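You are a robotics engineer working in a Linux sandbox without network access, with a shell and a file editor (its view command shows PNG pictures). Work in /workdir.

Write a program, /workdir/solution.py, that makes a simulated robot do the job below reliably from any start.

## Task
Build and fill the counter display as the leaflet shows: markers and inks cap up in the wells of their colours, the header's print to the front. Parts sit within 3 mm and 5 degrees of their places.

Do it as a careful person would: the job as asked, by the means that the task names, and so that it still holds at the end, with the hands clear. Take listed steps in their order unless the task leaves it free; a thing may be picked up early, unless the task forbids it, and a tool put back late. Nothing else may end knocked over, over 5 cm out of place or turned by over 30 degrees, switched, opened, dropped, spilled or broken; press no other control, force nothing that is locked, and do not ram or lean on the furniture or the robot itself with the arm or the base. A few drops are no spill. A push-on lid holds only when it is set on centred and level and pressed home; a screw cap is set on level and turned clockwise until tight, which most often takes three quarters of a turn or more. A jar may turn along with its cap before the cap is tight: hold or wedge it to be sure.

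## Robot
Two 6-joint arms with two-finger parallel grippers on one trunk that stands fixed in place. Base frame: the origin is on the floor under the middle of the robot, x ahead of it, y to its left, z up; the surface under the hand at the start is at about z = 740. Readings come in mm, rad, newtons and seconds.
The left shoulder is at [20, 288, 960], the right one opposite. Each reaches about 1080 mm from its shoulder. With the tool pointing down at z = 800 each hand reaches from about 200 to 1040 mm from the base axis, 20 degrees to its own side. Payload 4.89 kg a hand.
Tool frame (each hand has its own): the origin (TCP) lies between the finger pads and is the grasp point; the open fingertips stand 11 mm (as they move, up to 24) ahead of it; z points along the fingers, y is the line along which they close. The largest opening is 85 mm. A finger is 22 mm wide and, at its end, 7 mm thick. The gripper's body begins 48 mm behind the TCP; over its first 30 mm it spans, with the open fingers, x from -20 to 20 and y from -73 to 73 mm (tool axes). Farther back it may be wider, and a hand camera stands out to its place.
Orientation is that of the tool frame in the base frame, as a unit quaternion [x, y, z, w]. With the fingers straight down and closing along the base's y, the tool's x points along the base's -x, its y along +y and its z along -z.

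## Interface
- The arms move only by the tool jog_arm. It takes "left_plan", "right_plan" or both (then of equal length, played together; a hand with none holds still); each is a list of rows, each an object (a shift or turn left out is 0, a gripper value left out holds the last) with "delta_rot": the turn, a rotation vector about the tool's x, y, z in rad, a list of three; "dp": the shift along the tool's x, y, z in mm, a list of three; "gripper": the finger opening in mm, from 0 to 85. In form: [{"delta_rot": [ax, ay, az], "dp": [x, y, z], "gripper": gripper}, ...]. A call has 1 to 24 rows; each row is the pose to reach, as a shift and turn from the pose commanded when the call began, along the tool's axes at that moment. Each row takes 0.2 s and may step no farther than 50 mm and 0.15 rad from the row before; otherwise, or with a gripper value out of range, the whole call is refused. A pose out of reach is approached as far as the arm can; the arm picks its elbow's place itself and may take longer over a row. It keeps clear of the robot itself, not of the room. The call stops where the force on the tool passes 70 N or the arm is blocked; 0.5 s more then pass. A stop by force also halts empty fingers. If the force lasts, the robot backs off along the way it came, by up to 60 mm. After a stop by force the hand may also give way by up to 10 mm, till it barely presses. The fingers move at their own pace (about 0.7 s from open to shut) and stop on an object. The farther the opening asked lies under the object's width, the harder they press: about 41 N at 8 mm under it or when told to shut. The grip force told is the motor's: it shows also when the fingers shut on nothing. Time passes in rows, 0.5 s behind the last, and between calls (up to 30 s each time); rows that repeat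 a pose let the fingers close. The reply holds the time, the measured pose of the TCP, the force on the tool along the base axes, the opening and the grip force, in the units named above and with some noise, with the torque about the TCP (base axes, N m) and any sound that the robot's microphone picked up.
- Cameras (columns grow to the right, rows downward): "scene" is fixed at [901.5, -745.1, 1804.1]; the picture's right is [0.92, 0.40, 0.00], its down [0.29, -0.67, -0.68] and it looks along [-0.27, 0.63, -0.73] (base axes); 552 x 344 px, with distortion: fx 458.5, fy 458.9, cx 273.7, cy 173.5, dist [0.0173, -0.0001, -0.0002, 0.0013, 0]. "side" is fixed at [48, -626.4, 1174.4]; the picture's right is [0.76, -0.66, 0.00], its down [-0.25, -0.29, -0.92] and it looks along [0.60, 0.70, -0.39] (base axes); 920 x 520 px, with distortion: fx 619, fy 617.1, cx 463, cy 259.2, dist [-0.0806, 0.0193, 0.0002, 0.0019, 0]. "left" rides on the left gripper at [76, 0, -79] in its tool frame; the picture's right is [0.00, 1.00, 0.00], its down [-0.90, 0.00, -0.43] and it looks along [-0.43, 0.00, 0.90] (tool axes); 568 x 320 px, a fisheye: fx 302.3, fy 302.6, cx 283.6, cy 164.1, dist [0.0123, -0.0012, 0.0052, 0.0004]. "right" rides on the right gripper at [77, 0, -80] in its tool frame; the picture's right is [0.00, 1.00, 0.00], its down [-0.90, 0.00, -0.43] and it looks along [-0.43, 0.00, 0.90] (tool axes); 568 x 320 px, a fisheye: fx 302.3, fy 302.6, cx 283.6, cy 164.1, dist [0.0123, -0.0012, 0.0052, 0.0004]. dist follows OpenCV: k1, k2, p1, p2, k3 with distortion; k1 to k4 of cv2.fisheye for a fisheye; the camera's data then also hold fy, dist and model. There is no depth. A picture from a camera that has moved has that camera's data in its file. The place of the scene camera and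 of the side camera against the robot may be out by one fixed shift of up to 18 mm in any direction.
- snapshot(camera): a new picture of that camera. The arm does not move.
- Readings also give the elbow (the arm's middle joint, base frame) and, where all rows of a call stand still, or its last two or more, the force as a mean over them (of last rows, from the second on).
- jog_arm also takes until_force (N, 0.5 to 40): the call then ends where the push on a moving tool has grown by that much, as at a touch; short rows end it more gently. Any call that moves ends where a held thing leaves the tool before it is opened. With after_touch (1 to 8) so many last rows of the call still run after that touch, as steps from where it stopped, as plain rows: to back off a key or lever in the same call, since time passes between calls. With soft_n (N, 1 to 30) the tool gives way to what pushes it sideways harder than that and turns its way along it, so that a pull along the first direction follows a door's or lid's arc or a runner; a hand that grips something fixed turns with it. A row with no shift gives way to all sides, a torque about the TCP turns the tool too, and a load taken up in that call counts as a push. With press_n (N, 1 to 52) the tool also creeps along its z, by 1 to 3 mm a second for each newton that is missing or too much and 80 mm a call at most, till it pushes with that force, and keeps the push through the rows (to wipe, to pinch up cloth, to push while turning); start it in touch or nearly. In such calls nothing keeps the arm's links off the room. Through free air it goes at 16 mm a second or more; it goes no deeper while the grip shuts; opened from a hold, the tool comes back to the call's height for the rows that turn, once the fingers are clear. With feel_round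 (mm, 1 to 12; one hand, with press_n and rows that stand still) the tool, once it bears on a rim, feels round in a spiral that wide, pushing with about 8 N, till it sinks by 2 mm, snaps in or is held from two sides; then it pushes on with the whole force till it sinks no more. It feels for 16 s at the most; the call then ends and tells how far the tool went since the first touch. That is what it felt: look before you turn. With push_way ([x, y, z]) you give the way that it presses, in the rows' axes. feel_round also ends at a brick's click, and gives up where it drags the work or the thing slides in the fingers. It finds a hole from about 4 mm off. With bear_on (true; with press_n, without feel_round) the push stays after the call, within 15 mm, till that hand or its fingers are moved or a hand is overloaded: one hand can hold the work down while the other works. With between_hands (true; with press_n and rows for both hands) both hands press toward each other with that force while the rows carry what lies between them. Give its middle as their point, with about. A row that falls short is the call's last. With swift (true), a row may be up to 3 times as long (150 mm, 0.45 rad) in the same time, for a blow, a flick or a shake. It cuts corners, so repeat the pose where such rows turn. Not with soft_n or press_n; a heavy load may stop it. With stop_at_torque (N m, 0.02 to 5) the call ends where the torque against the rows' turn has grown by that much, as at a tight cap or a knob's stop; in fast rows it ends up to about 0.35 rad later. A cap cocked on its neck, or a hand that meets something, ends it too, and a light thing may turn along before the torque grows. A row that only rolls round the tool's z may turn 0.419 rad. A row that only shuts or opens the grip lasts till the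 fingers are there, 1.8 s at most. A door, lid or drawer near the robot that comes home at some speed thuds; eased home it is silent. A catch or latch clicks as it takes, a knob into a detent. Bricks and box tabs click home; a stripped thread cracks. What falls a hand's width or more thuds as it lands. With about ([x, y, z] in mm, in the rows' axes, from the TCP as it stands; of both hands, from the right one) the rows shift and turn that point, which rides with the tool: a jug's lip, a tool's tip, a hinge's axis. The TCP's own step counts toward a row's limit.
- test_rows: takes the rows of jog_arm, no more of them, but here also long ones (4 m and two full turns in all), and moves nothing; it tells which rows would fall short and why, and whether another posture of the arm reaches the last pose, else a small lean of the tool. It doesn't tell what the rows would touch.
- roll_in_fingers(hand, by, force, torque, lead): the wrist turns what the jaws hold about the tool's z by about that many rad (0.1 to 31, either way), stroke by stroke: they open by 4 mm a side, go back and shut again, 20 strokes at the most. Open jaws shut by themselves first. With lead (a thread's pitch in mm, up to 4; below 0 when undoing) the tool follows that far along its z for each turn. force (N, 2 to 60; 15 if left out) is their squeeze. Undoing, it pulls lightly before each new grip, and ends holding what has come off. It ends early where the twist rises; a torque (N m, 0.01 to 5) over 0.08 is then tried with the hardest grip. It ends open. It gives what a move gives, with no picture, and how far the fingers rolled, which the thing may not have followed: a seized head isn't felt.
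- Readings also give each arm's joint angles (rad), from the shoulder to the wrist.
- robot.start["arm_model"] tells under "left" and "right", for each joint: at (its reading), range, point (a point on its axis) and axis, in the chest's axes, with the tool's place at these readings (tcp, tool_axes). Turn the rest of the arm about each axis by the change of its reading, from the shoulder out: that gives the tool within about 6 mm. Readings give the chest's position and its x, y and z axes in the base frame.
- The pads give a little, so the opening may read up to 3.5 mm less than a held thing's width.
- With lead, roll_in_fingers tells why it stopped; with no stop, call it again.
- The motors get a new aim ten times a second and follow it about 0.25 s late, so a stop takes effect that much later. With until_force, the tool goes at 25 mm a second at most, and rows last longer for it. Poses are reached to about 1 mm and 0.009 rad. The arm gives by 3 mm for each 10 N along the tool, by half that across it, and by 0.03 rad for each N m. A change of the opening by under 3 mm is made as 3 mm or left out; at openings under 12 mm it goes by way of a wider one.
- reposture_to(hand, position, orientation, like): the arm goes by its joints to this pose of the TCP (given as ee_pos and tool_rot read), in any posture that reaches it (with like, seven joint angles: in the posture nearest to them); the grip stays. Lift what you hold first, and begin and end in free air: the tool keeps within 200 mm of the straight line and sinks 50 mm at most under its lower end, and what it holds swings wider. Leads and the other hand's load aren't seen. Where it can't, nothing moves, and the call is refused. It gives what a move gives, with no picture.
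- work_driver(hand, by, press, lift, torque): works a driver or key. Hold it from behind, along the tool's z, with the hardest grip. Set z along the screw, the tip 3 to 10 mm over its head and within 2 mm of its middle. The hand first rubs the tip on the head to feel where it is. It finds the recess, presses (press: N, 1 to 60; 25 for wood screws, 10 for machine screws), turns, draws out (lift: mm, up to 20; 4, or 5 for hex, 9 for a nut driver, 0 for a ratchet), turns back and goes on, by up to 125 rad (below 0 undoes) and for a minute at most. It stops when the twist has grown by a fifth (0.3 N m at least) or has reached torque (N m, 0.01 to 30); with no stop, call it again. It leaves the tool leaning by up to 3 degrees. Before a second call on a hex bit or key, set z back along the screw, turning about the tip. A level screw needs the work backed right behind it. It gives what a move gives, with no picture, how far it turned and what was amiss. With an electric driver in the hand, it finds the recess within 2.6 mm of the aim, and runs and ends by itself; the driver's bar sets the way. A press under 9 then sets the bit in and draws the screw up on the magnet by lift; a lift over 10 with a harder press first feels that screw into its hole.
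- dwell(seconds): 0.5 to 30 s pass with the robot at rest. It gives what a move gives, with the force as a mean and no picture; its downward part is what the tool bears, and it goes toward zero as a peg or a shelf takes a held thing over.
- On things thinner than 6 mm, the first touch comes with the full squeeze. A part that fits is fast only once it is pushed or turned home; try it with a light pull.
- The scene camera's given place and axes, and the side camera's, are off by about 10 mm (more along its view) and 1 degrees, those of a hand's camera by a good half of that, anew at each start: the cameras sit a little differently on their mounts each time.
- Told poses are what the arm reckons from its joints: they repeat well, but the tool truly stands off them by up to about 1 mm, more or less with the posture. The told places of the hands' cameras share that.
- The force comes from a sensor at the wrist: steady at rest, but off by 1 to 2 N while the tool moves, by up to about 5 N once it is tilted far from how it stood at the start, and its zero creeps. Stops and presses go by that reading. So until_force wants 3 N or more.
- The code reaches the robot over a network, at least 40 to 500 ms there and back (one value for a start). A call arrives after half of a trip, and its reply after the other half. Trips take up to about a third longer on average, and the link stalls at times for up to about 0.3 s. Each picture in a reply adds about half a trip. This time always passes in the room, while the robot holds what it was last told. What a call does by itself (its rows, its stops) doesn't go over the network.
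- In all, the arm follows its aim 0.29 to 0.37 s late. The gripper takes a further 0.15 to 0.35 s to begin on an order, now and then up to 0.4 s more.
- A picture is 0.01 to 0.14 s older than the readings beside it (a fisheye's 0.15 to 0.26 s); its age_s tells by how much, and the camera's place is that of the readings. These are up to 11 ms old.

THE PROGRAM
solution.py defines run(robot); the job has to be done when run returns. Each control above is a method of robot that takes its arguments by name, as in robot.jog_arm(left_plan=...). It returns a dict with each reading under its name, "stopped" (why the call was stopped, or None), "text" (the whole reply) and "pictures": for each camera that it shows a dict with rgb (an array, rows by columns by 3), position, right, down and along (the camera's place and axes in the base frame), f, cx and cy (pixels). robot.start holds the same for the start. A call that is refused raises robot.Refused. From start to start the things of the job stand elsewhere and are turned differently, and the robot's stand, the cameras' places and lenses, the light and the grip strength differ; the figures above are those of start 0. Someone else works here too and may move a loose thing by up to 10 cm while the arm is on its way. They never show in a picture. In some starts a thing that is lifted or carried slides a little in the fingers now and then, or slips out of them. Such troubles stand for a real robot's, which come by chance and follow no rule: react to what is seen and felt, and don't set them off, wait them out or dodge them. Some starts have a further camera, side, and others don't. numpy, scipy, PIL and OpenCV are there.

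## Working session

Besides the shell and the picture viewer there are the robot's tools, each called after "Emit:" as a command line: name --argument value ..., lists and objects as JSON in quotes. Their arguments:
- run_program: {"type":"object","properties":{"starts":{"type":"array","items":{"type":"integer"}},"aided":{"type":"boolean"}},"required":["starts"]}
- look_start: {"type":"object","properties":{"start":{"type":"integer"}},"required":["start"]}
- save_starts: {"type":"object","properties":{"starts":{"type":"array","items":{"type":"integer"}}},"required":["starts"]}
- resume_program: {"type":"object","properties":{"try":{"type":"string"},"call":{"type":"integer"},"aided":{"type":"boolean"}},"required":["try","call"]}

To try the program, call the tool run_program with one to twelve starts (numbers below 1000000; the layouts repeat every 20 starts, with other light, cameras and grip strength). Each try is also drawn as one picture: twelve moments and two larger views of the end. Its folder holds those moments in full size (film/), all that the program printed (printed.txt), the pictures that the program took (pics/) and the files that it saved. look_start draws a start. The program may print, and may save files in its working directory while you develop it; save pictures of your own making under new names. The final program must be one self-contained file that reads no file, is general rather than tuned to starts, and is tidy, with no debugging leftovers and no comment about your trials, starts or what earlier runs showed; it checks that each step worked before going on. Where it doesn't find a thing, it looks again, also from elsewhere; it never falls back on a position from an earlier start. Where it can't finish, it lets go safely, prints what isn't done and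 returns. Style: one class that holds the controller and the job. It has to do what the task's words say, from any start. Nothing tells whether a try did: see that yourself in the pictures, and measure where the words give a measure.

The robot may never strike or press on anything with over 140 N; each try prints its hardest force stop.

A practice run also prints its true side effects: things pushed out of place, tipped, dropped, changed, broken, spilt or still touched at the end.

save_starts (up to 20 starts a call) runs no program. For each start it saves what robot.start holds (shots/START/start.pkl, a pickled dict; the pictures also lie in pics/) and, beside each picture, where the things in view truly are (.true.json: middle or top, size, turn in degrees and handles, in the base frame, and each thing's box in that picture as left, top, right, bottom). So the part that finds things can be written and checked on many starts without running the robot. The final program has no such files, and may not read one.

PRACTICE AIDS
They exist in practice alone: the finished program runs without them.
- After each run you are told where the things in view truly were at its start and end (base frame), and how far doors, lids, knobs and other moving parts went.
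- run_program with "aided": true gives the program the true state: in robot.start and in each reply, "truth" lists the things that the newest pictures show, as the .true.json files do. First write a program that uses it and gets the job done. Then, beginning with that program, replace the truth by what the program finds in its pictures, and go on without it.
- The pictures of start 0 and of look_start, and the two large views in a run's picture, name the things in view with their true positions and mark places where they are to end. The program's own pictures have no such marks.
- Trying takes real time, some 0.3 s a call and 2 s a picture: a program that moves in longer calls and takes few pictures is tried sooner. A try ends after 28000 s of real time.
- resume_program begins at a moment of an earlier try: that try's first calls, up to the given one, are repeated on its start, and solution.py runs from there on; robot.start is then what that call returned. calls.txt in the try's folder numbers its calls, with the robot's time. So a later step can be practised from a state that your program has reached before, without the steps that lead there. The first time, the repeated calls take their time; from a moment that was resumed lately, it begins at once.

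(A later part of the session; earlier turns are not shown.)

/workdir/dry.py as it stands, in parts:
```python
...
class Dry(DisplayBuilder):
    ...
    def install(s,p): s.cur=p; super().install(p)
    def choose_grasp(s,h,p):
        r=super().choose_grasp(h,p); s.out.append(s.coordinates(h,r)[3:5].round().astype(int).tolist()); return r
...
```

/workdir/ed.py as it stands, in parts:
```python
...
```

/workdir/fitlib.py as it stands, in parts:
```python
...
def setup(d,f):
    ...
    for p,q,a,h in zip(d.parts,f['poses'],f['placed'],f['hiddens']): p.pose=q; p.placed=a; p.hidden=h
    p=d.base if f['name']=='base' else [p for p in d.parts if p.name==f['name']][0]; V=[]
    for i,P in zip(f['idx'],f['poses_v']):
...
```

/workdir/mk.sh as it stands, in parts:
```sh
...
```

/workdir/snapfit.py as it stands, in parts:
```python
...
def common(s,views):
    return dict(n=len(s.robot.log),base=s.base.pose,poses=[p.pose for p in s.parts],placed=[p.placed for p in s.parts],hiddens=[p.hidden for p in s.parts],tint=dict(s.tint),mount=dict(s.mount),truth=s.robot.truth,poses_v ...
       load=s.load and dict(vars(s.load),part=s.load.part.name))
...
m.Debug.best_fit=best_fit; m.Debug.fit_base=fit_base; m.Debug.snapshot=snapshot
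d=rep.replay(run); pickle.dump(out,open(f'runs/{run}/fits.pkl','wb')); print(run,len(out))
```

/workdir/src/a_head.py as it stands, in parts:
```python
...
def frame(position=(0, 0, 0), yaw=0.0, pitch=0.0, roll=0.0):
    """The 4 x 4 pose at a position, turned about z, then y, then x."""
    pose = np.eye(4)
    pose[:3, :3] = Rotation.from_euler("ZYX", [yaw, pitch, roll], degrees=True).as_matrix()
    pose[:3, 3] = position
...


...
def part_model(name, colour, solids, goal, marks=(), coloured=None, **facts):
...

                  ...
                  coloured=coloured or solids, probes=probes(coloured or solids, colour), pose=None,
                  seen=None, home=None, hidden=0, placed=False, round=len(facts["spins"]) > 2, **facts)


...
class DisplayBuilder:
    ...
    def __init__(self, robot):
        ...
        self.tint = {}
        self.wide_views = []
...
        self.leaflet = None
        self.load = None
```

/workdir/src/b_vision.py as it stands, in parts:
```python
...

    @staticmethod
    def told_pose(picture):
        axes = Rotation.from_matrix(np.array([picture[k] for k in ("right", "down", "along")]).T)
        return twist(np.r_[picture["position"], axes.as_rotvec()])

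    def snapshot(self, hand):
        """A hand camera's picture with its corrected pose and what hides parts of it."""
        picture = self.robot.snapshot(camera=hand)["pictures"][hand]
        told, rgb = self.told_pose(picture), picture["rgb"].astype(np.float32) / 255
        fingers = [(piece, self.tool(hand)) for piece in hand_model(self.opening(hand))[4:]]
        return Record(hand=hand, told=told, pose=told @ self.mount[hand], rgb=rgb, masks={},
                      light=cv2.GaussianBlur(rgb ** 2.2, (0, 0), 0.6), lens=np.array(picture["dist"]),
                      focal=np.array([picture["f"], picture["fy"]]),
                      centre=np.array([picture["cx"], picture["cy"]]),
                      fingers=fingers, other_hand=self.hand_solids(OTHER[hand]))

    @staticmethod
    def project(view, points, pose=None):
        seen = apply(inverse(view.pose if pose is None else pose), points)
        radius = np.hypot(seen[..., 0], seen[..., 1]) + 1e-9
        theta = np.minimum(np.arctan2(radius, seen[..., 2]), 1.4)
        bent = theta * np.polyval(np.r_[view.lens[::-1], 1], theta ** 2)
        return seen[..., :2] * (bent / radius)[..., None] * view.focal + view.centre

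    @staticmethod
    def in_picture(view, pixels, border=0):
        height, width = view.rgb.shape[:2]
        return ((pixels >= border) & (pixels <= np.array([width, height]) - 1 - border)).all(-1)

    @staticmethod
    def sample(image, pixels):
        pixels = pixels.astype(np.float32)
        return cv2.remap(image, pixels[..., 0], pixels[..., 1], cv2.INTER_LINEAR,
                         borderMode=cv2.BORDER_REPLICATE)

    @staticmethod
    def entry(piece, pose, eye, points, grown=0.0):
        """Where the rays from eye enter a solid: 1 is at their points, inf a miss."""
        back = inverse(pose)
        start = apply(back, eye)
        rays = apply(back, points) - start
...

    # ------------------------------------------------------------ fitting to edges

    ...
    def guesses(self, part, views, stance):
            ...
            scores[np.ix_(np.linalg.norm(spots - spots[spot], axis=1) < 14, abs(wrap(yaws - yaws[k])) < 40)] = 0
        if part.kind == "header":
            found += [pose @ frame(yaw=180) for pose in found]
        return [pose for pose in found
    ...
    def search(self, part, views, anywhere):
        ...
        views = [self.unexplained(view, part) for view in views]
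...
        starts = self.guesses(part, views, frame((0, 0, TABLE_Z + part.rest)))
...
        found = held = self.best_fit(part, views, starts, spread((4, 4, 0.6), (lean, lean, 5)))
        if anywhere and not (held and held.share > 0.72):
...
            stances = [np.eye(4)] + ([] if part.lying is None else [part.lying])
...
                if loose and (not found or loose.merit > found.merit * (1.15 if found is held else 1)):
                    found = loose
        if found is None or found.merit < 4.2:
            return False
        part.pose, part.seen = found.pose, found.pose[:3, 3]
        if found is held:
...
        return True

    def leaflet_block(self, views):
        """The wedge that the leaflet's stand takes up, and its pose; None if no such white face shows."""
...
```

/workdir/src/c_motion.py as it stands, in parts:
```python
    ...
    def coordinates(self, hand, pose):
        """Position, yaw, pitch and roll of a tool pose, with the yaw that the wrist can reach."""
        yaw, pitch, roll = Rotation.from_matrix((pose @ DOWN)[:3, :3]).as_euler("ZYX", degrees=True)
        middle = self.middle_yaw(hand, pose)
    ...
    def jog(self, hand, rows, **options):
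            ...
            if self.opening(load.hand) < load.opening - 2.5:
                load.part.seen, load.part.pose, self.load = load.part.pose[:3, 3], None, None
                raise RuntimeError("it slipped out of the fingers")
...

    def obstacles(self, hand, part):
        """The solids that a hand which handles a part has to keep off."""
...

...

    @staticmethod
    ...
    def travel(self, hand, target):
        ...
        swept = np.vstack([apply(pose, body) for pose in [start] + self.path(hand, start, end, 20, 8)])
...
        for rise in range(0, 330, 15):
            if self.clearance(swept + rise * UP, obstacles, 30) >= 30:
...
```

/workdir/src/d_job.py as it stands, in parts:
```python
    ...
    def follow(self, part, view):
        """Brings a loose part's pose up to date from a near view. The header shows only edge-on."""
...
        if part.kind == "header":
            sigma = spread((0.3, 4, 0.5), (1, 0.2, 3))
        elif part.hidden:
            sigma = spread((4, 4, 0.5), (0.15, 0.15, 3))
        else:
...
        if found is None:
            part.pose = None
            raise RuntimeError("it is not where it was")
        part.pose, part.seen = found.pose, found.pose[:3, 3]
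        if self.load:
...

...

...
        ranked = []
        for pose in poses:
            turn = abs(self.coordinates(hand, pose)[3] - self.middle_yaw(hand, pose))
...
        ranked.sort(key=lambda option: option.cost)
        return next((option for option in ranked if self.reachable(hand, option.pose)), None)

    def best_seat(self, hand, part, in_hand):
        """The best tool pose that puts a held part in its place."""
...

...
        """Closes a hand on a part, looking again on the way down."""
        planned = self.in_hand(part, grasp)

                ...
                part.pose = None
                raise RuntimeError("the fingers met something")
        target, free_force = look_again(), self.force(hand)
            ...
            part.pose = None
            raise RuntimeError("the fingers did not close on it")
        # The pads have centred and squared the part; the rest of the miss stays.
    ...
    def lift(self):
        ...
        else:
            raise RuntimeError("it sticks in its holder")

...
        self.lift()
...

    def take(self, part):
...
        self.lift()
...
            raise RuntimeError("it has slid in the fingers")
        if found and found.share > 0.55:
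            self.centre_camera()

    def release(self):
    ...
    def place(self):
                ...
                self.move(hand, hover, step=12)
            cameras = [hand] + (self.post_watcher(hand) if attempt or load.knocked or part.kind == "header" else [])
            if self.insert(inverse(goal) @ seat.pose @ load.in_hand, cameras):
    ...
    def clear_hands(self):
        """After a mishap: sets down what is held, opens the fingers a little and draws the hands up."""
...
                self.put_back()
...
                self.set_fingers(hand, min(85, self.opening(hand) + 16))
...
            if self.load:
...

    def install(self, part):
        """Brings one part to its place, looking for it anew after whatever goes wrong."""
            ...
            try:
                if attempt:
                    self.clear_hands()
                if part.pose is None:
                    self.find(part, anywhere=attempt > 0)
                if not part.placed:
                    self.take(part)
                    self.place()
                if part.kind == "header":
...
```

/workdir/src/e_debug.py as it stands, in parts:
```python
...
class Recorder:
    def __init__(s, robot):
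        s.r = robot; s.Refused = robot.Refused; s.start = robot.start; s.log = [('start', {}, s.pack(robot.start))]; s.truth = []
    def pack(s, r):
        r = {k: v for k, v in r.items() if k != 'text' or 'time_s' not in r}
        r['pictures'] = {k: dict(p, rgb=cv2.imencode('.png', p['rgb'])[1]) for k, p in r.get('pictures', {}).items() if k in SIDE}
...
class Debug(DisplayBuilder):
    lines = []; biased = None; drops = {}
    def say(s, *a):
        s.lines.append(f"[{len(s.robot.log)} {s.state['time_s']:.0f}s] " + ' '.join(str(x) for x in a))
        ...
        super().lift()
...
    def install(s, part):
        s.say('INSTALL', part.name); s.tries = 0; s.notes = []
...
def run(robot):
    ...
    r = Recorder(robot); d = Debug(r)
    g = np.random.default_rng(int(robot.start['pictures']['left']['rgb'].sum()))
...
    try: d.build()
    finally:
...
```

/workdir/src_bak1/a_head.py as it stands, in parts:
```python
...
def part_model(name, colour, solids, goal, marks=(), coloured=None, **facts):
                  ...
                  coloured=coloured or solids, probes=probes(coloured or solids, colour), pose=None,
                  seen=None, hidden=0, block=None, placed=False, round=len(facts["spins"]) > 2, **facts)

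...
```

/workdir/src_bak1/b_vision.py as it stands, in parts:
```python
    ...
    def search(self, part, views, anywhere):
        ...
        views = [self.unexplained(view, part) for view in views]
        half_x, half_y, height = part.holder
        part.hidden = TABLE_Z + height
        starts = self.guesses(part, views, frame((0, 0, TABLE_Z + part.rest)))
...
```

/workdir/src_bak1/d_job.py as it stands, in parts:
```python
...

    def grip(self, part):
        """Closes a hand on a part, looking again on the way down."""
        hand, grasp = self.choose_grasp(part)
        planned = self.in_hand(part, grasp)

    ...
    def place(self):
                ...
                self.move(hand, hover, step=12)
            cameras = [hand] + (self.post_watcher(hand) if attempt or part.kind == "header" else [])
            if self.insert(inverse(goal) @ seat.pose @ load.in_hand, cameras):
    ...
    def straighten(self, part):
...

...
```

View /workdir/runs/015_start116/film.png

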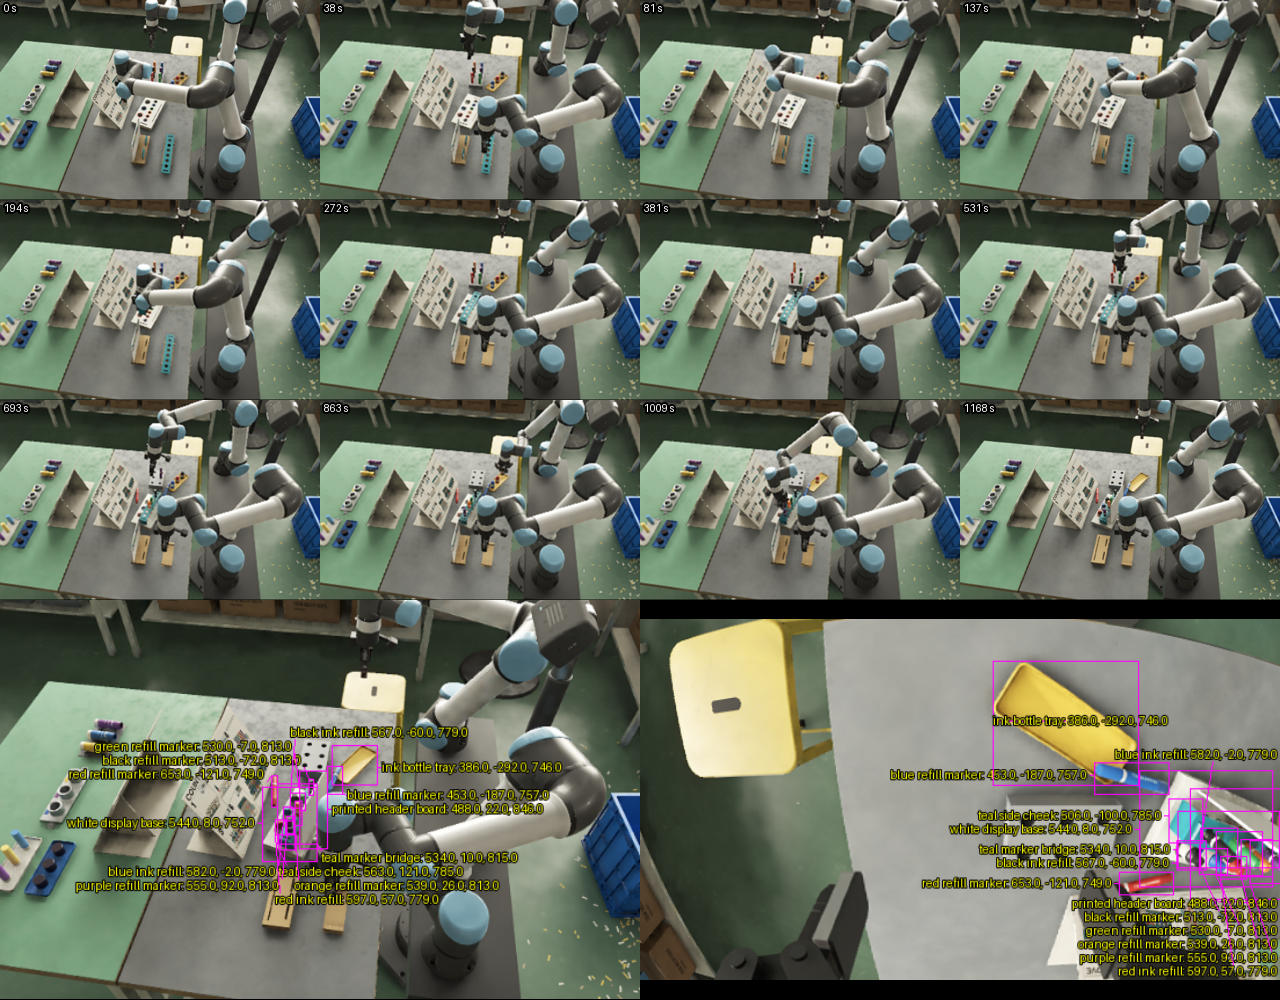

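```bash
cd /workdir && cp -r src src_bak1 && python - <<'EOF'
from ed import *
sub(C,'''    def obstacles(self, hand, part):
        """The solids that a hand which handles a part has to keep off."""
        blocks = [other.block for other in self.parts] + [self.leaflet]
        return self.scenery(part) + [block for block in blocks if block] + self.hand_solids(OTHER[hand])
''','''    def obstacles(self, hand, part):
        """The solids that a hand which handles a part has to keep off."""
        return self.scenery(part) + ([self.leaflet] if self.leaflet else []) + self.hand_solids(OTHER[hand])

    def holders(self):
        """Rough blocks for the racks and the tray in which the parts were found."""
        return [(solid(None, (0, *part.holder[:2]), (part.holder[2], *part.holder[:2])), at_height(part.home, TABLE_Z))
                for part in self.parts if part.home is not None]
''')
sub(C,"        obstacles = self.obstacles(hand, part)\n","        obstacles = self.obstacles(hand, part) + self.holders()\n")
sub(A,"seen=None, hidden=0, block=None,","seen=None, home=None, hidden=0,")
between(B,'''        half_x, half_y, height = part.holder
''','''    def leaflet_block''','''        sunk = part.hidden = TABLE_Z + part.holder[2]
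        starts = self.guesses(part, views, frame((0, 0, TABLE_Z + part.rest)))
        lean = 1 if part.kind == "header" else 0.15
        found = held = self.best_fit(part, views, starts, spread((4, 4, 0.6), (lean, lean, 5)))
        if anywhere and not (held and held.share > 0.72):
            part.hidden, sigma = 0, spread((4, 4, 4), (6, 6, 6))
            stances = [np.eye(4)] + ([] if part.lying is None else [part.lying])
            for stance, lift in product(stances, (2, 13, 24, 35, 78)):
                loose = self.best_fit(part, views, self.guesses(part, views, raised(stance, TABLE_Z + lift)), sigma)
                for _ in range(2):
                    loose = loose and self.best_fit(part, views, [loose.pose], sigma)
                if loose and (not found or loose.merit > found.merit * (1.15 if found is held else 1)):
                    found = loose
        if found is None or found.merit < 4.2:
            return False
        part.pose, part.seen = found.pose, found.pose[:3, 3]
        if found is held:
            part.hidden, part.home = sunk, found.pose
        return True

''')
between(D,'''    def best_pose(self''','''    def best_seat''','''    def best_pose(self, hand, part, poses, shunned=()):
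        """Of tool poses, the one in reach with the most room, the least turn of the wrist and not near a shunned one."""
        body, obstacles, holders = skin(hand_model(part.opening)), self.obstacles(hand, part), self.holders()
        ranked = []
        for pose in poses:
            turn = abs(self.coordinates(hand, pose)[3] - self.middle_yaw(hand, pose))
            points = np.vstack([apply(pose, body), apply(raised(pose, 30), body)])
            if turn < 170 and (gap := self.clearance(points, obstacles, 10)) > 0:
                repeats = sum(np.linalg.norm((pose - other)[:3, 3]) < 8 for other in shunned)
                cost = 10 - self.clearance(points, holders, gap) + (turn / 80) ** 2 + 8 * repeats
                ranked.append(Record(pose=pose, cost=cost))
        ranked.sort(key=lambda option: option.cost)
        return next((option for option in ranked if self.reachable(hand, option.pose)), None)

''')
between(D,'''    @staticmethod
    def grasps''','''    @staticmethod
    def in_hand''','''    @staticmethod
    def kept_above(floor, part, tool):
        """A tool pose, raised until the fingers that have closed on a part are clear of a height."""
        fingers = np.vstack([piece.corners for piece in hand_model(part.width)[4:]])
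        return raised(tool, max(0, max(floor, TABLE_Z) + 1.5 - apply(tool, fingers)[:, 2].min()))

    def best_grasp(self, hand, part):
        """The tool pose with which an upright part can best be both taken and put in its place."""
        height, yaws, favoured = part.grip
        floor, options = part.pose[2, 3] - (20 if part.hidden else 0), []
        for order, pitch in enumerate((0, -10, 10, 20, -20, 40)):
            for yaw in yaws:
                hold = frame((0, 0, height), yaw, favoured + pitch) @ DOWN
                grasp = self.best_pose(hand, part, [self.kept_above(floor, part, part.pose @ frame(yaw=spin) @ hold)
                                                    for spin in part.spins])
                seat = grasp and self.best_seat(hand, part, self.in_hand(part, grasp.pose))
                if seat:
                    options.append(Record(pose=grasp.pose, cost=grasp.cost + seat.cost + order))
            if any(option.cost < 12 + order for option in options):
                break
        return min(options, key=lambda option: option.cost, default=None)

    def best_pick(self, hand, part):
        """The best tool pose across a lying part, near enough to its foot to leave room for the other hand."""
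        heading = np.degrees(np.arctan2(part.pose[1, 2], part.pose[0, 2]))
        points = apply(part.pose, np.outer(np.arange(part.grip[0] - 40, 8, -20), UP))
        for pitches in ((0,), (-18, 18), (-35, 35)):
            poses = [self.kept_above(point[2] - part.lying[2, 3], part, frame(point, heading + turn, pitch) @ DOWN)
                     for point, turn, pitch in product(points, (0, 180), pitches)]
            if pick := self.best_pose(hand, part, poses, self.picks):
                self.picks.append(pick.pose)
                return pick

    def choose(self, part, planner):
        """The first hand for which a planner finds a tool pose on a part, and that pose."""
        first = self.hand_for(part, part.pose[1, 3])
        for hand in (first, OTHER[first]):
            self.park(OTHER[hand])
            if option := planner(hand, part):
                return hand, option.pose
        part.pose = None
        raise RuntimeError("there is no room to take it")

''')
sub(B,"        self.leaflet = None\n" if False else "    # ------------------------------------------------------------ fitting to edges","    # ------------------------------------------------------------ fitting to edges")
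for P in (A,B):
    s=open(P).read()
    if "        self.wide_views = []\n        self.leaflet = None\n" in s: sub(P,"        self.wide_views = []\n        self.leaflet = None\n","        self.wide_views = []\n        self.picks = []\n        self.leaflet = None\n")
sub(D,'''    def grip(self, part):
        """Closes a hand on a part, looking again on the way down."""
        hand, grasp = self.choose_grasp(part)
''','''    def grip(self, part, hand, grasp):
        """Closes a hand on a part, looking again on the way down."""
''')
sub(D,'''            raise RuntimeError("it sticks in its holder")
        found = self.measure_grip([self.snapshot(hand)])
        if load.slid > 12:
            raise RuntimeError("it has slid in the fingers")
        if found and found.share > 0.55:
            self.centre_camera()
''','''            raise RuntimeError("it sticks in its holder")

    def stand_up(self, part):
        """Picks up a lying part, turns it upright in the air and passes it to the other hand."""
        giver, pick = self.choose(part, self.best_pick)
        self.grip(part, giver, pick)
        self.lift()
        spot = frame((460, -60 * SIDE[giver], SAFE_Z - 30))
        hold = self.load.in_hand
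        slant = min(80, angle(hold[:3, 2], -UP))
        offers = [at_height(frame(spot[:3, 3], -SIDE[giver] * (45 + turn) + 90 * (1 + np.sign(hold[0, 2])),
                                  np.sign(hold[0, 2]) * slant) @ DOWN, spot[2, 3]) for turn in (-30, 0, 30)]
        offer = self.best_pose(giver, part, offers)
        if offer is None:
            raise RuntimeError("it can't be turned upright")
        self.travel(giver, offer.pose)
        self.move(giver, offer.pose, step=15)
        grasp = self.best_grasp(OTHER[giver], part)
        if grasp is None:
            raise RuntimeError("the other hand can't take it over")
        self.grip(part, OTHER[giver], grasp.pose)
        self.load.knocked = True
        if part.home is not None:
            self.load.origin = spun(part, part.home, part.pose[:3, 1])
        self.set_fingers(giver, part.opening)
        self.move(giver, self.tool(giver) @ frame((0, 0, -120)), step=15)
        self.park(giver)

    def take(self, part):
        """Gets a part upright into a hand."""
        if part.lying is not None and part.pose[2, 2] < 0.8:
            return self.stand_up(part)
        self.grip(part, *self.choose(part, self.best_grasp))
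        self.lift()
        found = self.measure_grip([self.snapshot(self.load.hand)])
        if self.load.slid > 12:
            raise RuntimeError("it has slid in the fingers")
        if found and found.share > 0.55:
            self.centre_camera()
''')
sub(D,'''                    self.grip(part)
                    self.lift()
                    self.place()''','''                    self.take(part)
                    self.place()''')
sub(D,'''                self.grip(part)
                self.let_go(side)''','''                self.grip(part, *self.choose(part, self.best_grasp))
                self.let_go(side)''')
sub(D,'''if attempt or part.kind == "header" else [])''','''if attempt or load.knocked or part.kind == "header" else [])''')
between(D,'''        if self.load:
            self.put_back()''','''    def install''','''        for hand in sorted(SIDE, key=lambda hand: bool(self.load) and self.load.hand == hand):
            if self.load and self.load.hand == hand:
                self.put_back()
            if self.load or self.tool(hand)[2, 3] < SAFE_Z - 5:
                self.set_fingers(hand, min(85, self.opening(hand) + 16))
                self.move(hand, at_height(self.tool(hand), max(SAFE_Z, self.tool(hand)[2, 3] + 50)), step=15)
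            if self.load:
                self.park(hand)

''')
between(D,'''        if part.kind == "header":
            sigma = spread((0.3''','''        if found is None:
            part.pose = None
            raise RuntimeError("it is not where''','''        views, middle = [view], apply(part.pose, (0, 0, 0 if part.hidden else part.grip[0] / 2))
        if part.kind == "header":
            sigma = spread((0.3, 4, 0.5), (1, 0.2, 3))
        elif part.hidden:
            sigma = spread((4, 4, 0.5), (0.15, 0.15, 3))
        else:
            views, sigma = self.wide_views + views, spread((4, 4, 1.5), (2, 2, 3))
        found = self.best_fit(part, views, [part.pose], sigma, frame(middle, yaw_of(part.pose)))
''')
sub(D,'''        part.pose, part.seen = found.pose, found.pose[:3, 3]

    def measure_grip''','''        part.pose, part.seen = found.pose, found.pose[:3, 3]
        if self.load:
            self.load.in_hand = inverse(self.tool(self.load.hand)) @ found.pose

    def measure_grip''')
between(E,"    def choose_grasp","    def install",'''    def grip(s, part, hand, grasp):
        s.say('  grasp', hand, s.coordinates(hand, grasp).round()); super().grip(part, hand, grasp)
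    def stand_up(s, part):
        s.notes.append('standup'); super().stand_up(part)
''')
sub(E,"d.drops = {d.parts[i].name: (g.choice(['lift', 'lift', 'mid']), g.uniform()) for i in g.choice(12, DROPS, replace=False)}",
 "d.drops = {d.parts[i].name: ('mid', g.uniform()) for i in ([g.choice(3), *g.choice(range(3, 9), 2, replace=False), g.choice(range(9, 12))] if DROPS else [])}")
EOF
./mk.sh; grep -n "block\b\|choose_grasp\|self.picks" src/*.py
```

```text
src/a_head.py:270:        self.picks = []
src/b_vision.py:294:    def leaflet_block(self, views):
src/d_job.py:59:            self.leaflet = self.leaflet_block(views)
src/d_job.py:224:            if pick := self.best_pose(hand, part, poses, self.picks):
src/d_job.py:225:                self.picks.append(pick.pose)
```

```bash
cd /workdir && python - <<'EOF'
from ed import *
sub(A,'''turned about z, then y, then x."""''','''turned about z, then x (roll), then y (pitch)."""''')
sub(A,'''Rotation.from_euler("ZYX", [yaw, pitch, roll], degrees=True)''','''Rotation.from_euler("ZXY", [yaw, roll, pitch], degrees=True)''')
sub(C,'''yaw, pitch, roll = Rotation.from_matrix((pose @ DOWN)[:3, :3]).as_euler("ZYX", degrees=True)''','''yaw, roll, pitch = Rotation.from_matrix((pose @ DOWN)[:3, :3]).as_euler("ZXY", degrees=True)''')
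sub(D,"            if turn < 170 and (gap :=","            if turn < 170 and abs(pose[2, 1]) < 0.2 and (gap :=")
between(D,'''        spot = frame((460, -60''','''        if offer is None:''','''        x, _, z = self.load.in_hand[:3, 2]
        pitch = np.clip(np.degrees(np.arctan2(x, -z)), -100, 100)
        # The hand points away from its shoulder, which keeps the wrist clear of its straight posture.
        offer = self.best_pose(giver, part, [
            frame((460, -60 * SIDE[giver], SAFE_Z - 20), 180 * (pitch > 0) - SIDE[giver] * heading, pitch) @ DOWN
            for heading in (15, 45, 75)])
''')
between(D,'''        for hand in sorted(SIDE, key=lambda hand: bool''','''    def install''','''        if self.load:
            free = OTHER[self.load.hand]
            self.set_fingers(free, max(self.opening(free), self.load.part.opening))
            self.park(free)
            self.put_back()
        for hand in SIDE:
            if self.tool(hand)[2, 3] < SAFE_Z - 5:
                self.set_fingers(hand, min(85, self.opening(hand) + 16))
                self.move(hand, at_height(self.tool(hand), SAFE_Z), step=15)

''')
sub(D,'''            part.pose = None
            raise RuntimeError("it is not where it was")''','''            raise RuntimeError("it is not where it was")''')
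sub(D,'''        part.pose = None
        raise RuntimeError("there is no room to take it")''','''        raise RuntimeError("there is no room to take it")''')
sub(D,'''                part.pose = None
                raise RuntimeError("the fingers met something")''','''                raise RuntimeError("the fingers met something")''')
sub(D,'''            part.pose = None
            raise RuntimeError("the fingers did not close on it")''','''            raise RuntimeError("the fingers did not close on it")''')
sub(D,'''                if part.pose is None:
                    self.find(part, anywhere=attempt > 0)
''','''                    part.pose, part.placed = None, False
                    self.find(part, anywhere=True)
''')
sub(D,'''                if attempt:
                    self.clear_hands()
''','''                if attempt:
                    self.clear_hands()
''')
sub(C,"load.part.seen, load.part.pose, self.load = load.part.pose[:3, 3], None, None","load.part.seen, self.load = load.part.pose[:3, 3], None")
EOF
./mk.sh; cat > tl.py <<'EOF'
"""Offline check of the loose search and of the pick on recorded views: tl.py RUN call name"""
from fitlib import *
import time
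class Yes:
    def __init__(s,r): s.r=r; s.log=r.log; s.truth=r.truth; s.L=r.L
    def test_rows(s,**k): return dict(text='every row is in reach')
ims=[]
for a in sys.argv[1:]:
    run,n=a.split(':'); d,F=load(run); f=[f for f in F if f['n']==int(n) and f['who']=='confirm'][0]; p,V=setup(d,f); p.placed=False; d.lines=[]
    t=time.time(); ok=d.search(p,V,True); print(a,p.name,ok,len(V),d.true_of(p,p.pose) if ok else '',round(time.time()-t))
    if ok:
        ims.append(draw(d,V[-1],[(p,p.pose)],1)); d.robot=Yes(d.robot); t=time.time()
        o=d.best_pick(d.hand_for(p,p.pose[1,3]),p) if p.pose[2,2]<.8 else None
        print('   pick',o and (d.coordinates('right',o.pose).round(),round(o.cost,1)),round(time.time()-t))
tile(ims,2)
EOF
echo 015_start116 015_start119 015_start107 015_start122 | xargs -n1 -P2 python snapfit.py | grep start; grep -h "confirm.*NONE.*/[5-9][0-9]$" runs/015_start107/trace.txt runs/015_start122/trace.txt | cut -c1-100
```

```text
015_start119 39
015_start116 72
015_start122 75
015_start107 175
[133 186s]    confirm second cheek NONE 0.0 0 False err [ -66.  -176.2   41.9] tilt 0.0/90
[603 897s]    confirm red ink NONE 0.0 0 False err [-39.9 170.6  19. ] tilt 0.0/88
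[627 944s]    confirm red ink NONE 0.11 5 False err [-39.7 170.4  19.1] tilt 0.0/88
[636 961s]    confirm red ink NONE 0.0 0 False err [-39.2 170.8  19.1] tilt 0.0/88
[645 976s]    confirm red ink NONE 0.11 5 False err [-39.9 170.6  19.1] tilt 0.0/88
[597 980s]    confirm red ink NONE 0.0 0 False err [ 37.1 314.3  19.3] tilt 0.0/88
[606 995s]    confirm red ink NONE 0.0 0 True err [ 37.3 314.   19.2] tilt 0.0/88
```

```bash
cd /workdir && python - <<'EOF'
from ed import *
between(E,"    g = np.random.default_rng(int(robot.start","    try: d.build()","")
sub(E,"    def say(s, *a):","""    def __init__(s, robot):
        super().__init__(robot); g = np.random.default_rng(int(robot.start['pictures']['left']['rgb'].sum()))
        s.drops = {s.parts[i].name: ('mid', g.uniform()) for i in ([g.choice(3), *g.choice(range(3, 9), 2, replace=False), g.choice(range(9, 12))] if DROPS else [])}
    def say(s, *a):""")
sub('snapfit.py',"d=rep.replay(run);","""if run.startswith('015'):
    def init(s,robot):
        m.DisplayBuilder.__init__(s,robot); g=np.random.default_rng(int(robot.start['pictures']['left']['rgb'].sum()))
        s.drops={s.parts[i].name:(g.choice(['lift','lift','mid']),g.uniform()) for i in g.choice(12,4,replace=False)}
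    m.Debug.__init__=init
d=rep.replay(run);""")
sub('snapfit.py',"hiddens=[","homes=[getattr(p,'home',None) if hasattr(p,'home') else (p.block and p.block[1]) for p in s.parts],leaflet=s.leaflet and (s.leaflet[0].corners,s.leaflet[1]),hiddens=[")
sub('fitlib.py',"    p=d.base if","    for p,h in zip(d.parts,f.get('homes',[])): p.home=h\n    d.leaflet=f.get('leaflet') and (hull_of(None,f['leaflet'][0]),f['leaflet'][1])\n    p=d.base if")
EOF
./mk.sh; echo 015_start116 015_start119 015_start107 015_start122 | xargs -n1 -P2 python snapfit.py | grep start; python tl.py 015_start116:245 015_start116:443 015_start119:143 015_start107:133 015_start107:603 015_start122:597
```

```text
015_start119 48
015_start116 196
015_start107 204
015_start122 223
015_start116:245 blue marker True 2 err [-0.6 -2.   0.7] tilt 81.3/82 7
   pick (array([ 460., -159.,  769.,   75.,    0.,    0.]), np.float64(4.2)) 0
015_start116:443 red marker True 2 err [-0.2 -1.7 -0.8] tilt 90.0/90 7
   pick (array([644., -72., 765., 100.,   0.,   0.]), np.float64(8.5)) 0
015_start119:143 second cheek True 2 err [-0.4 -0.3  0.6] tilt 71.8/73 8
   pick (array([393., 151., 768., -21.,   0.,   0.]), np.float64(0.0)) 0
015_start107:133 second cheek True 2 err [ 0.4 -1.7 -0.5] tilt 85.6/90 11
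   pick (array([492.,  21., 762.,   8.,   0.,   0.]), np.float64(5.8)) 0
015_start107:603 red ink True 2 err [-0.7  4.5 -0.9] tilt 87.4/88 8
   pick (array([ 455., -256.,  768.,   -5.,    0.,    0.]), np.float64(15.5)) 0
015_start122:597 red ink True 2 err [ 3.1  2.3 -3.3] tilt 88.2/88 6
   pick (array([ 475., -335.,  766.,   56.,    0.,    0.]), np.float64(15.0)) 0
```

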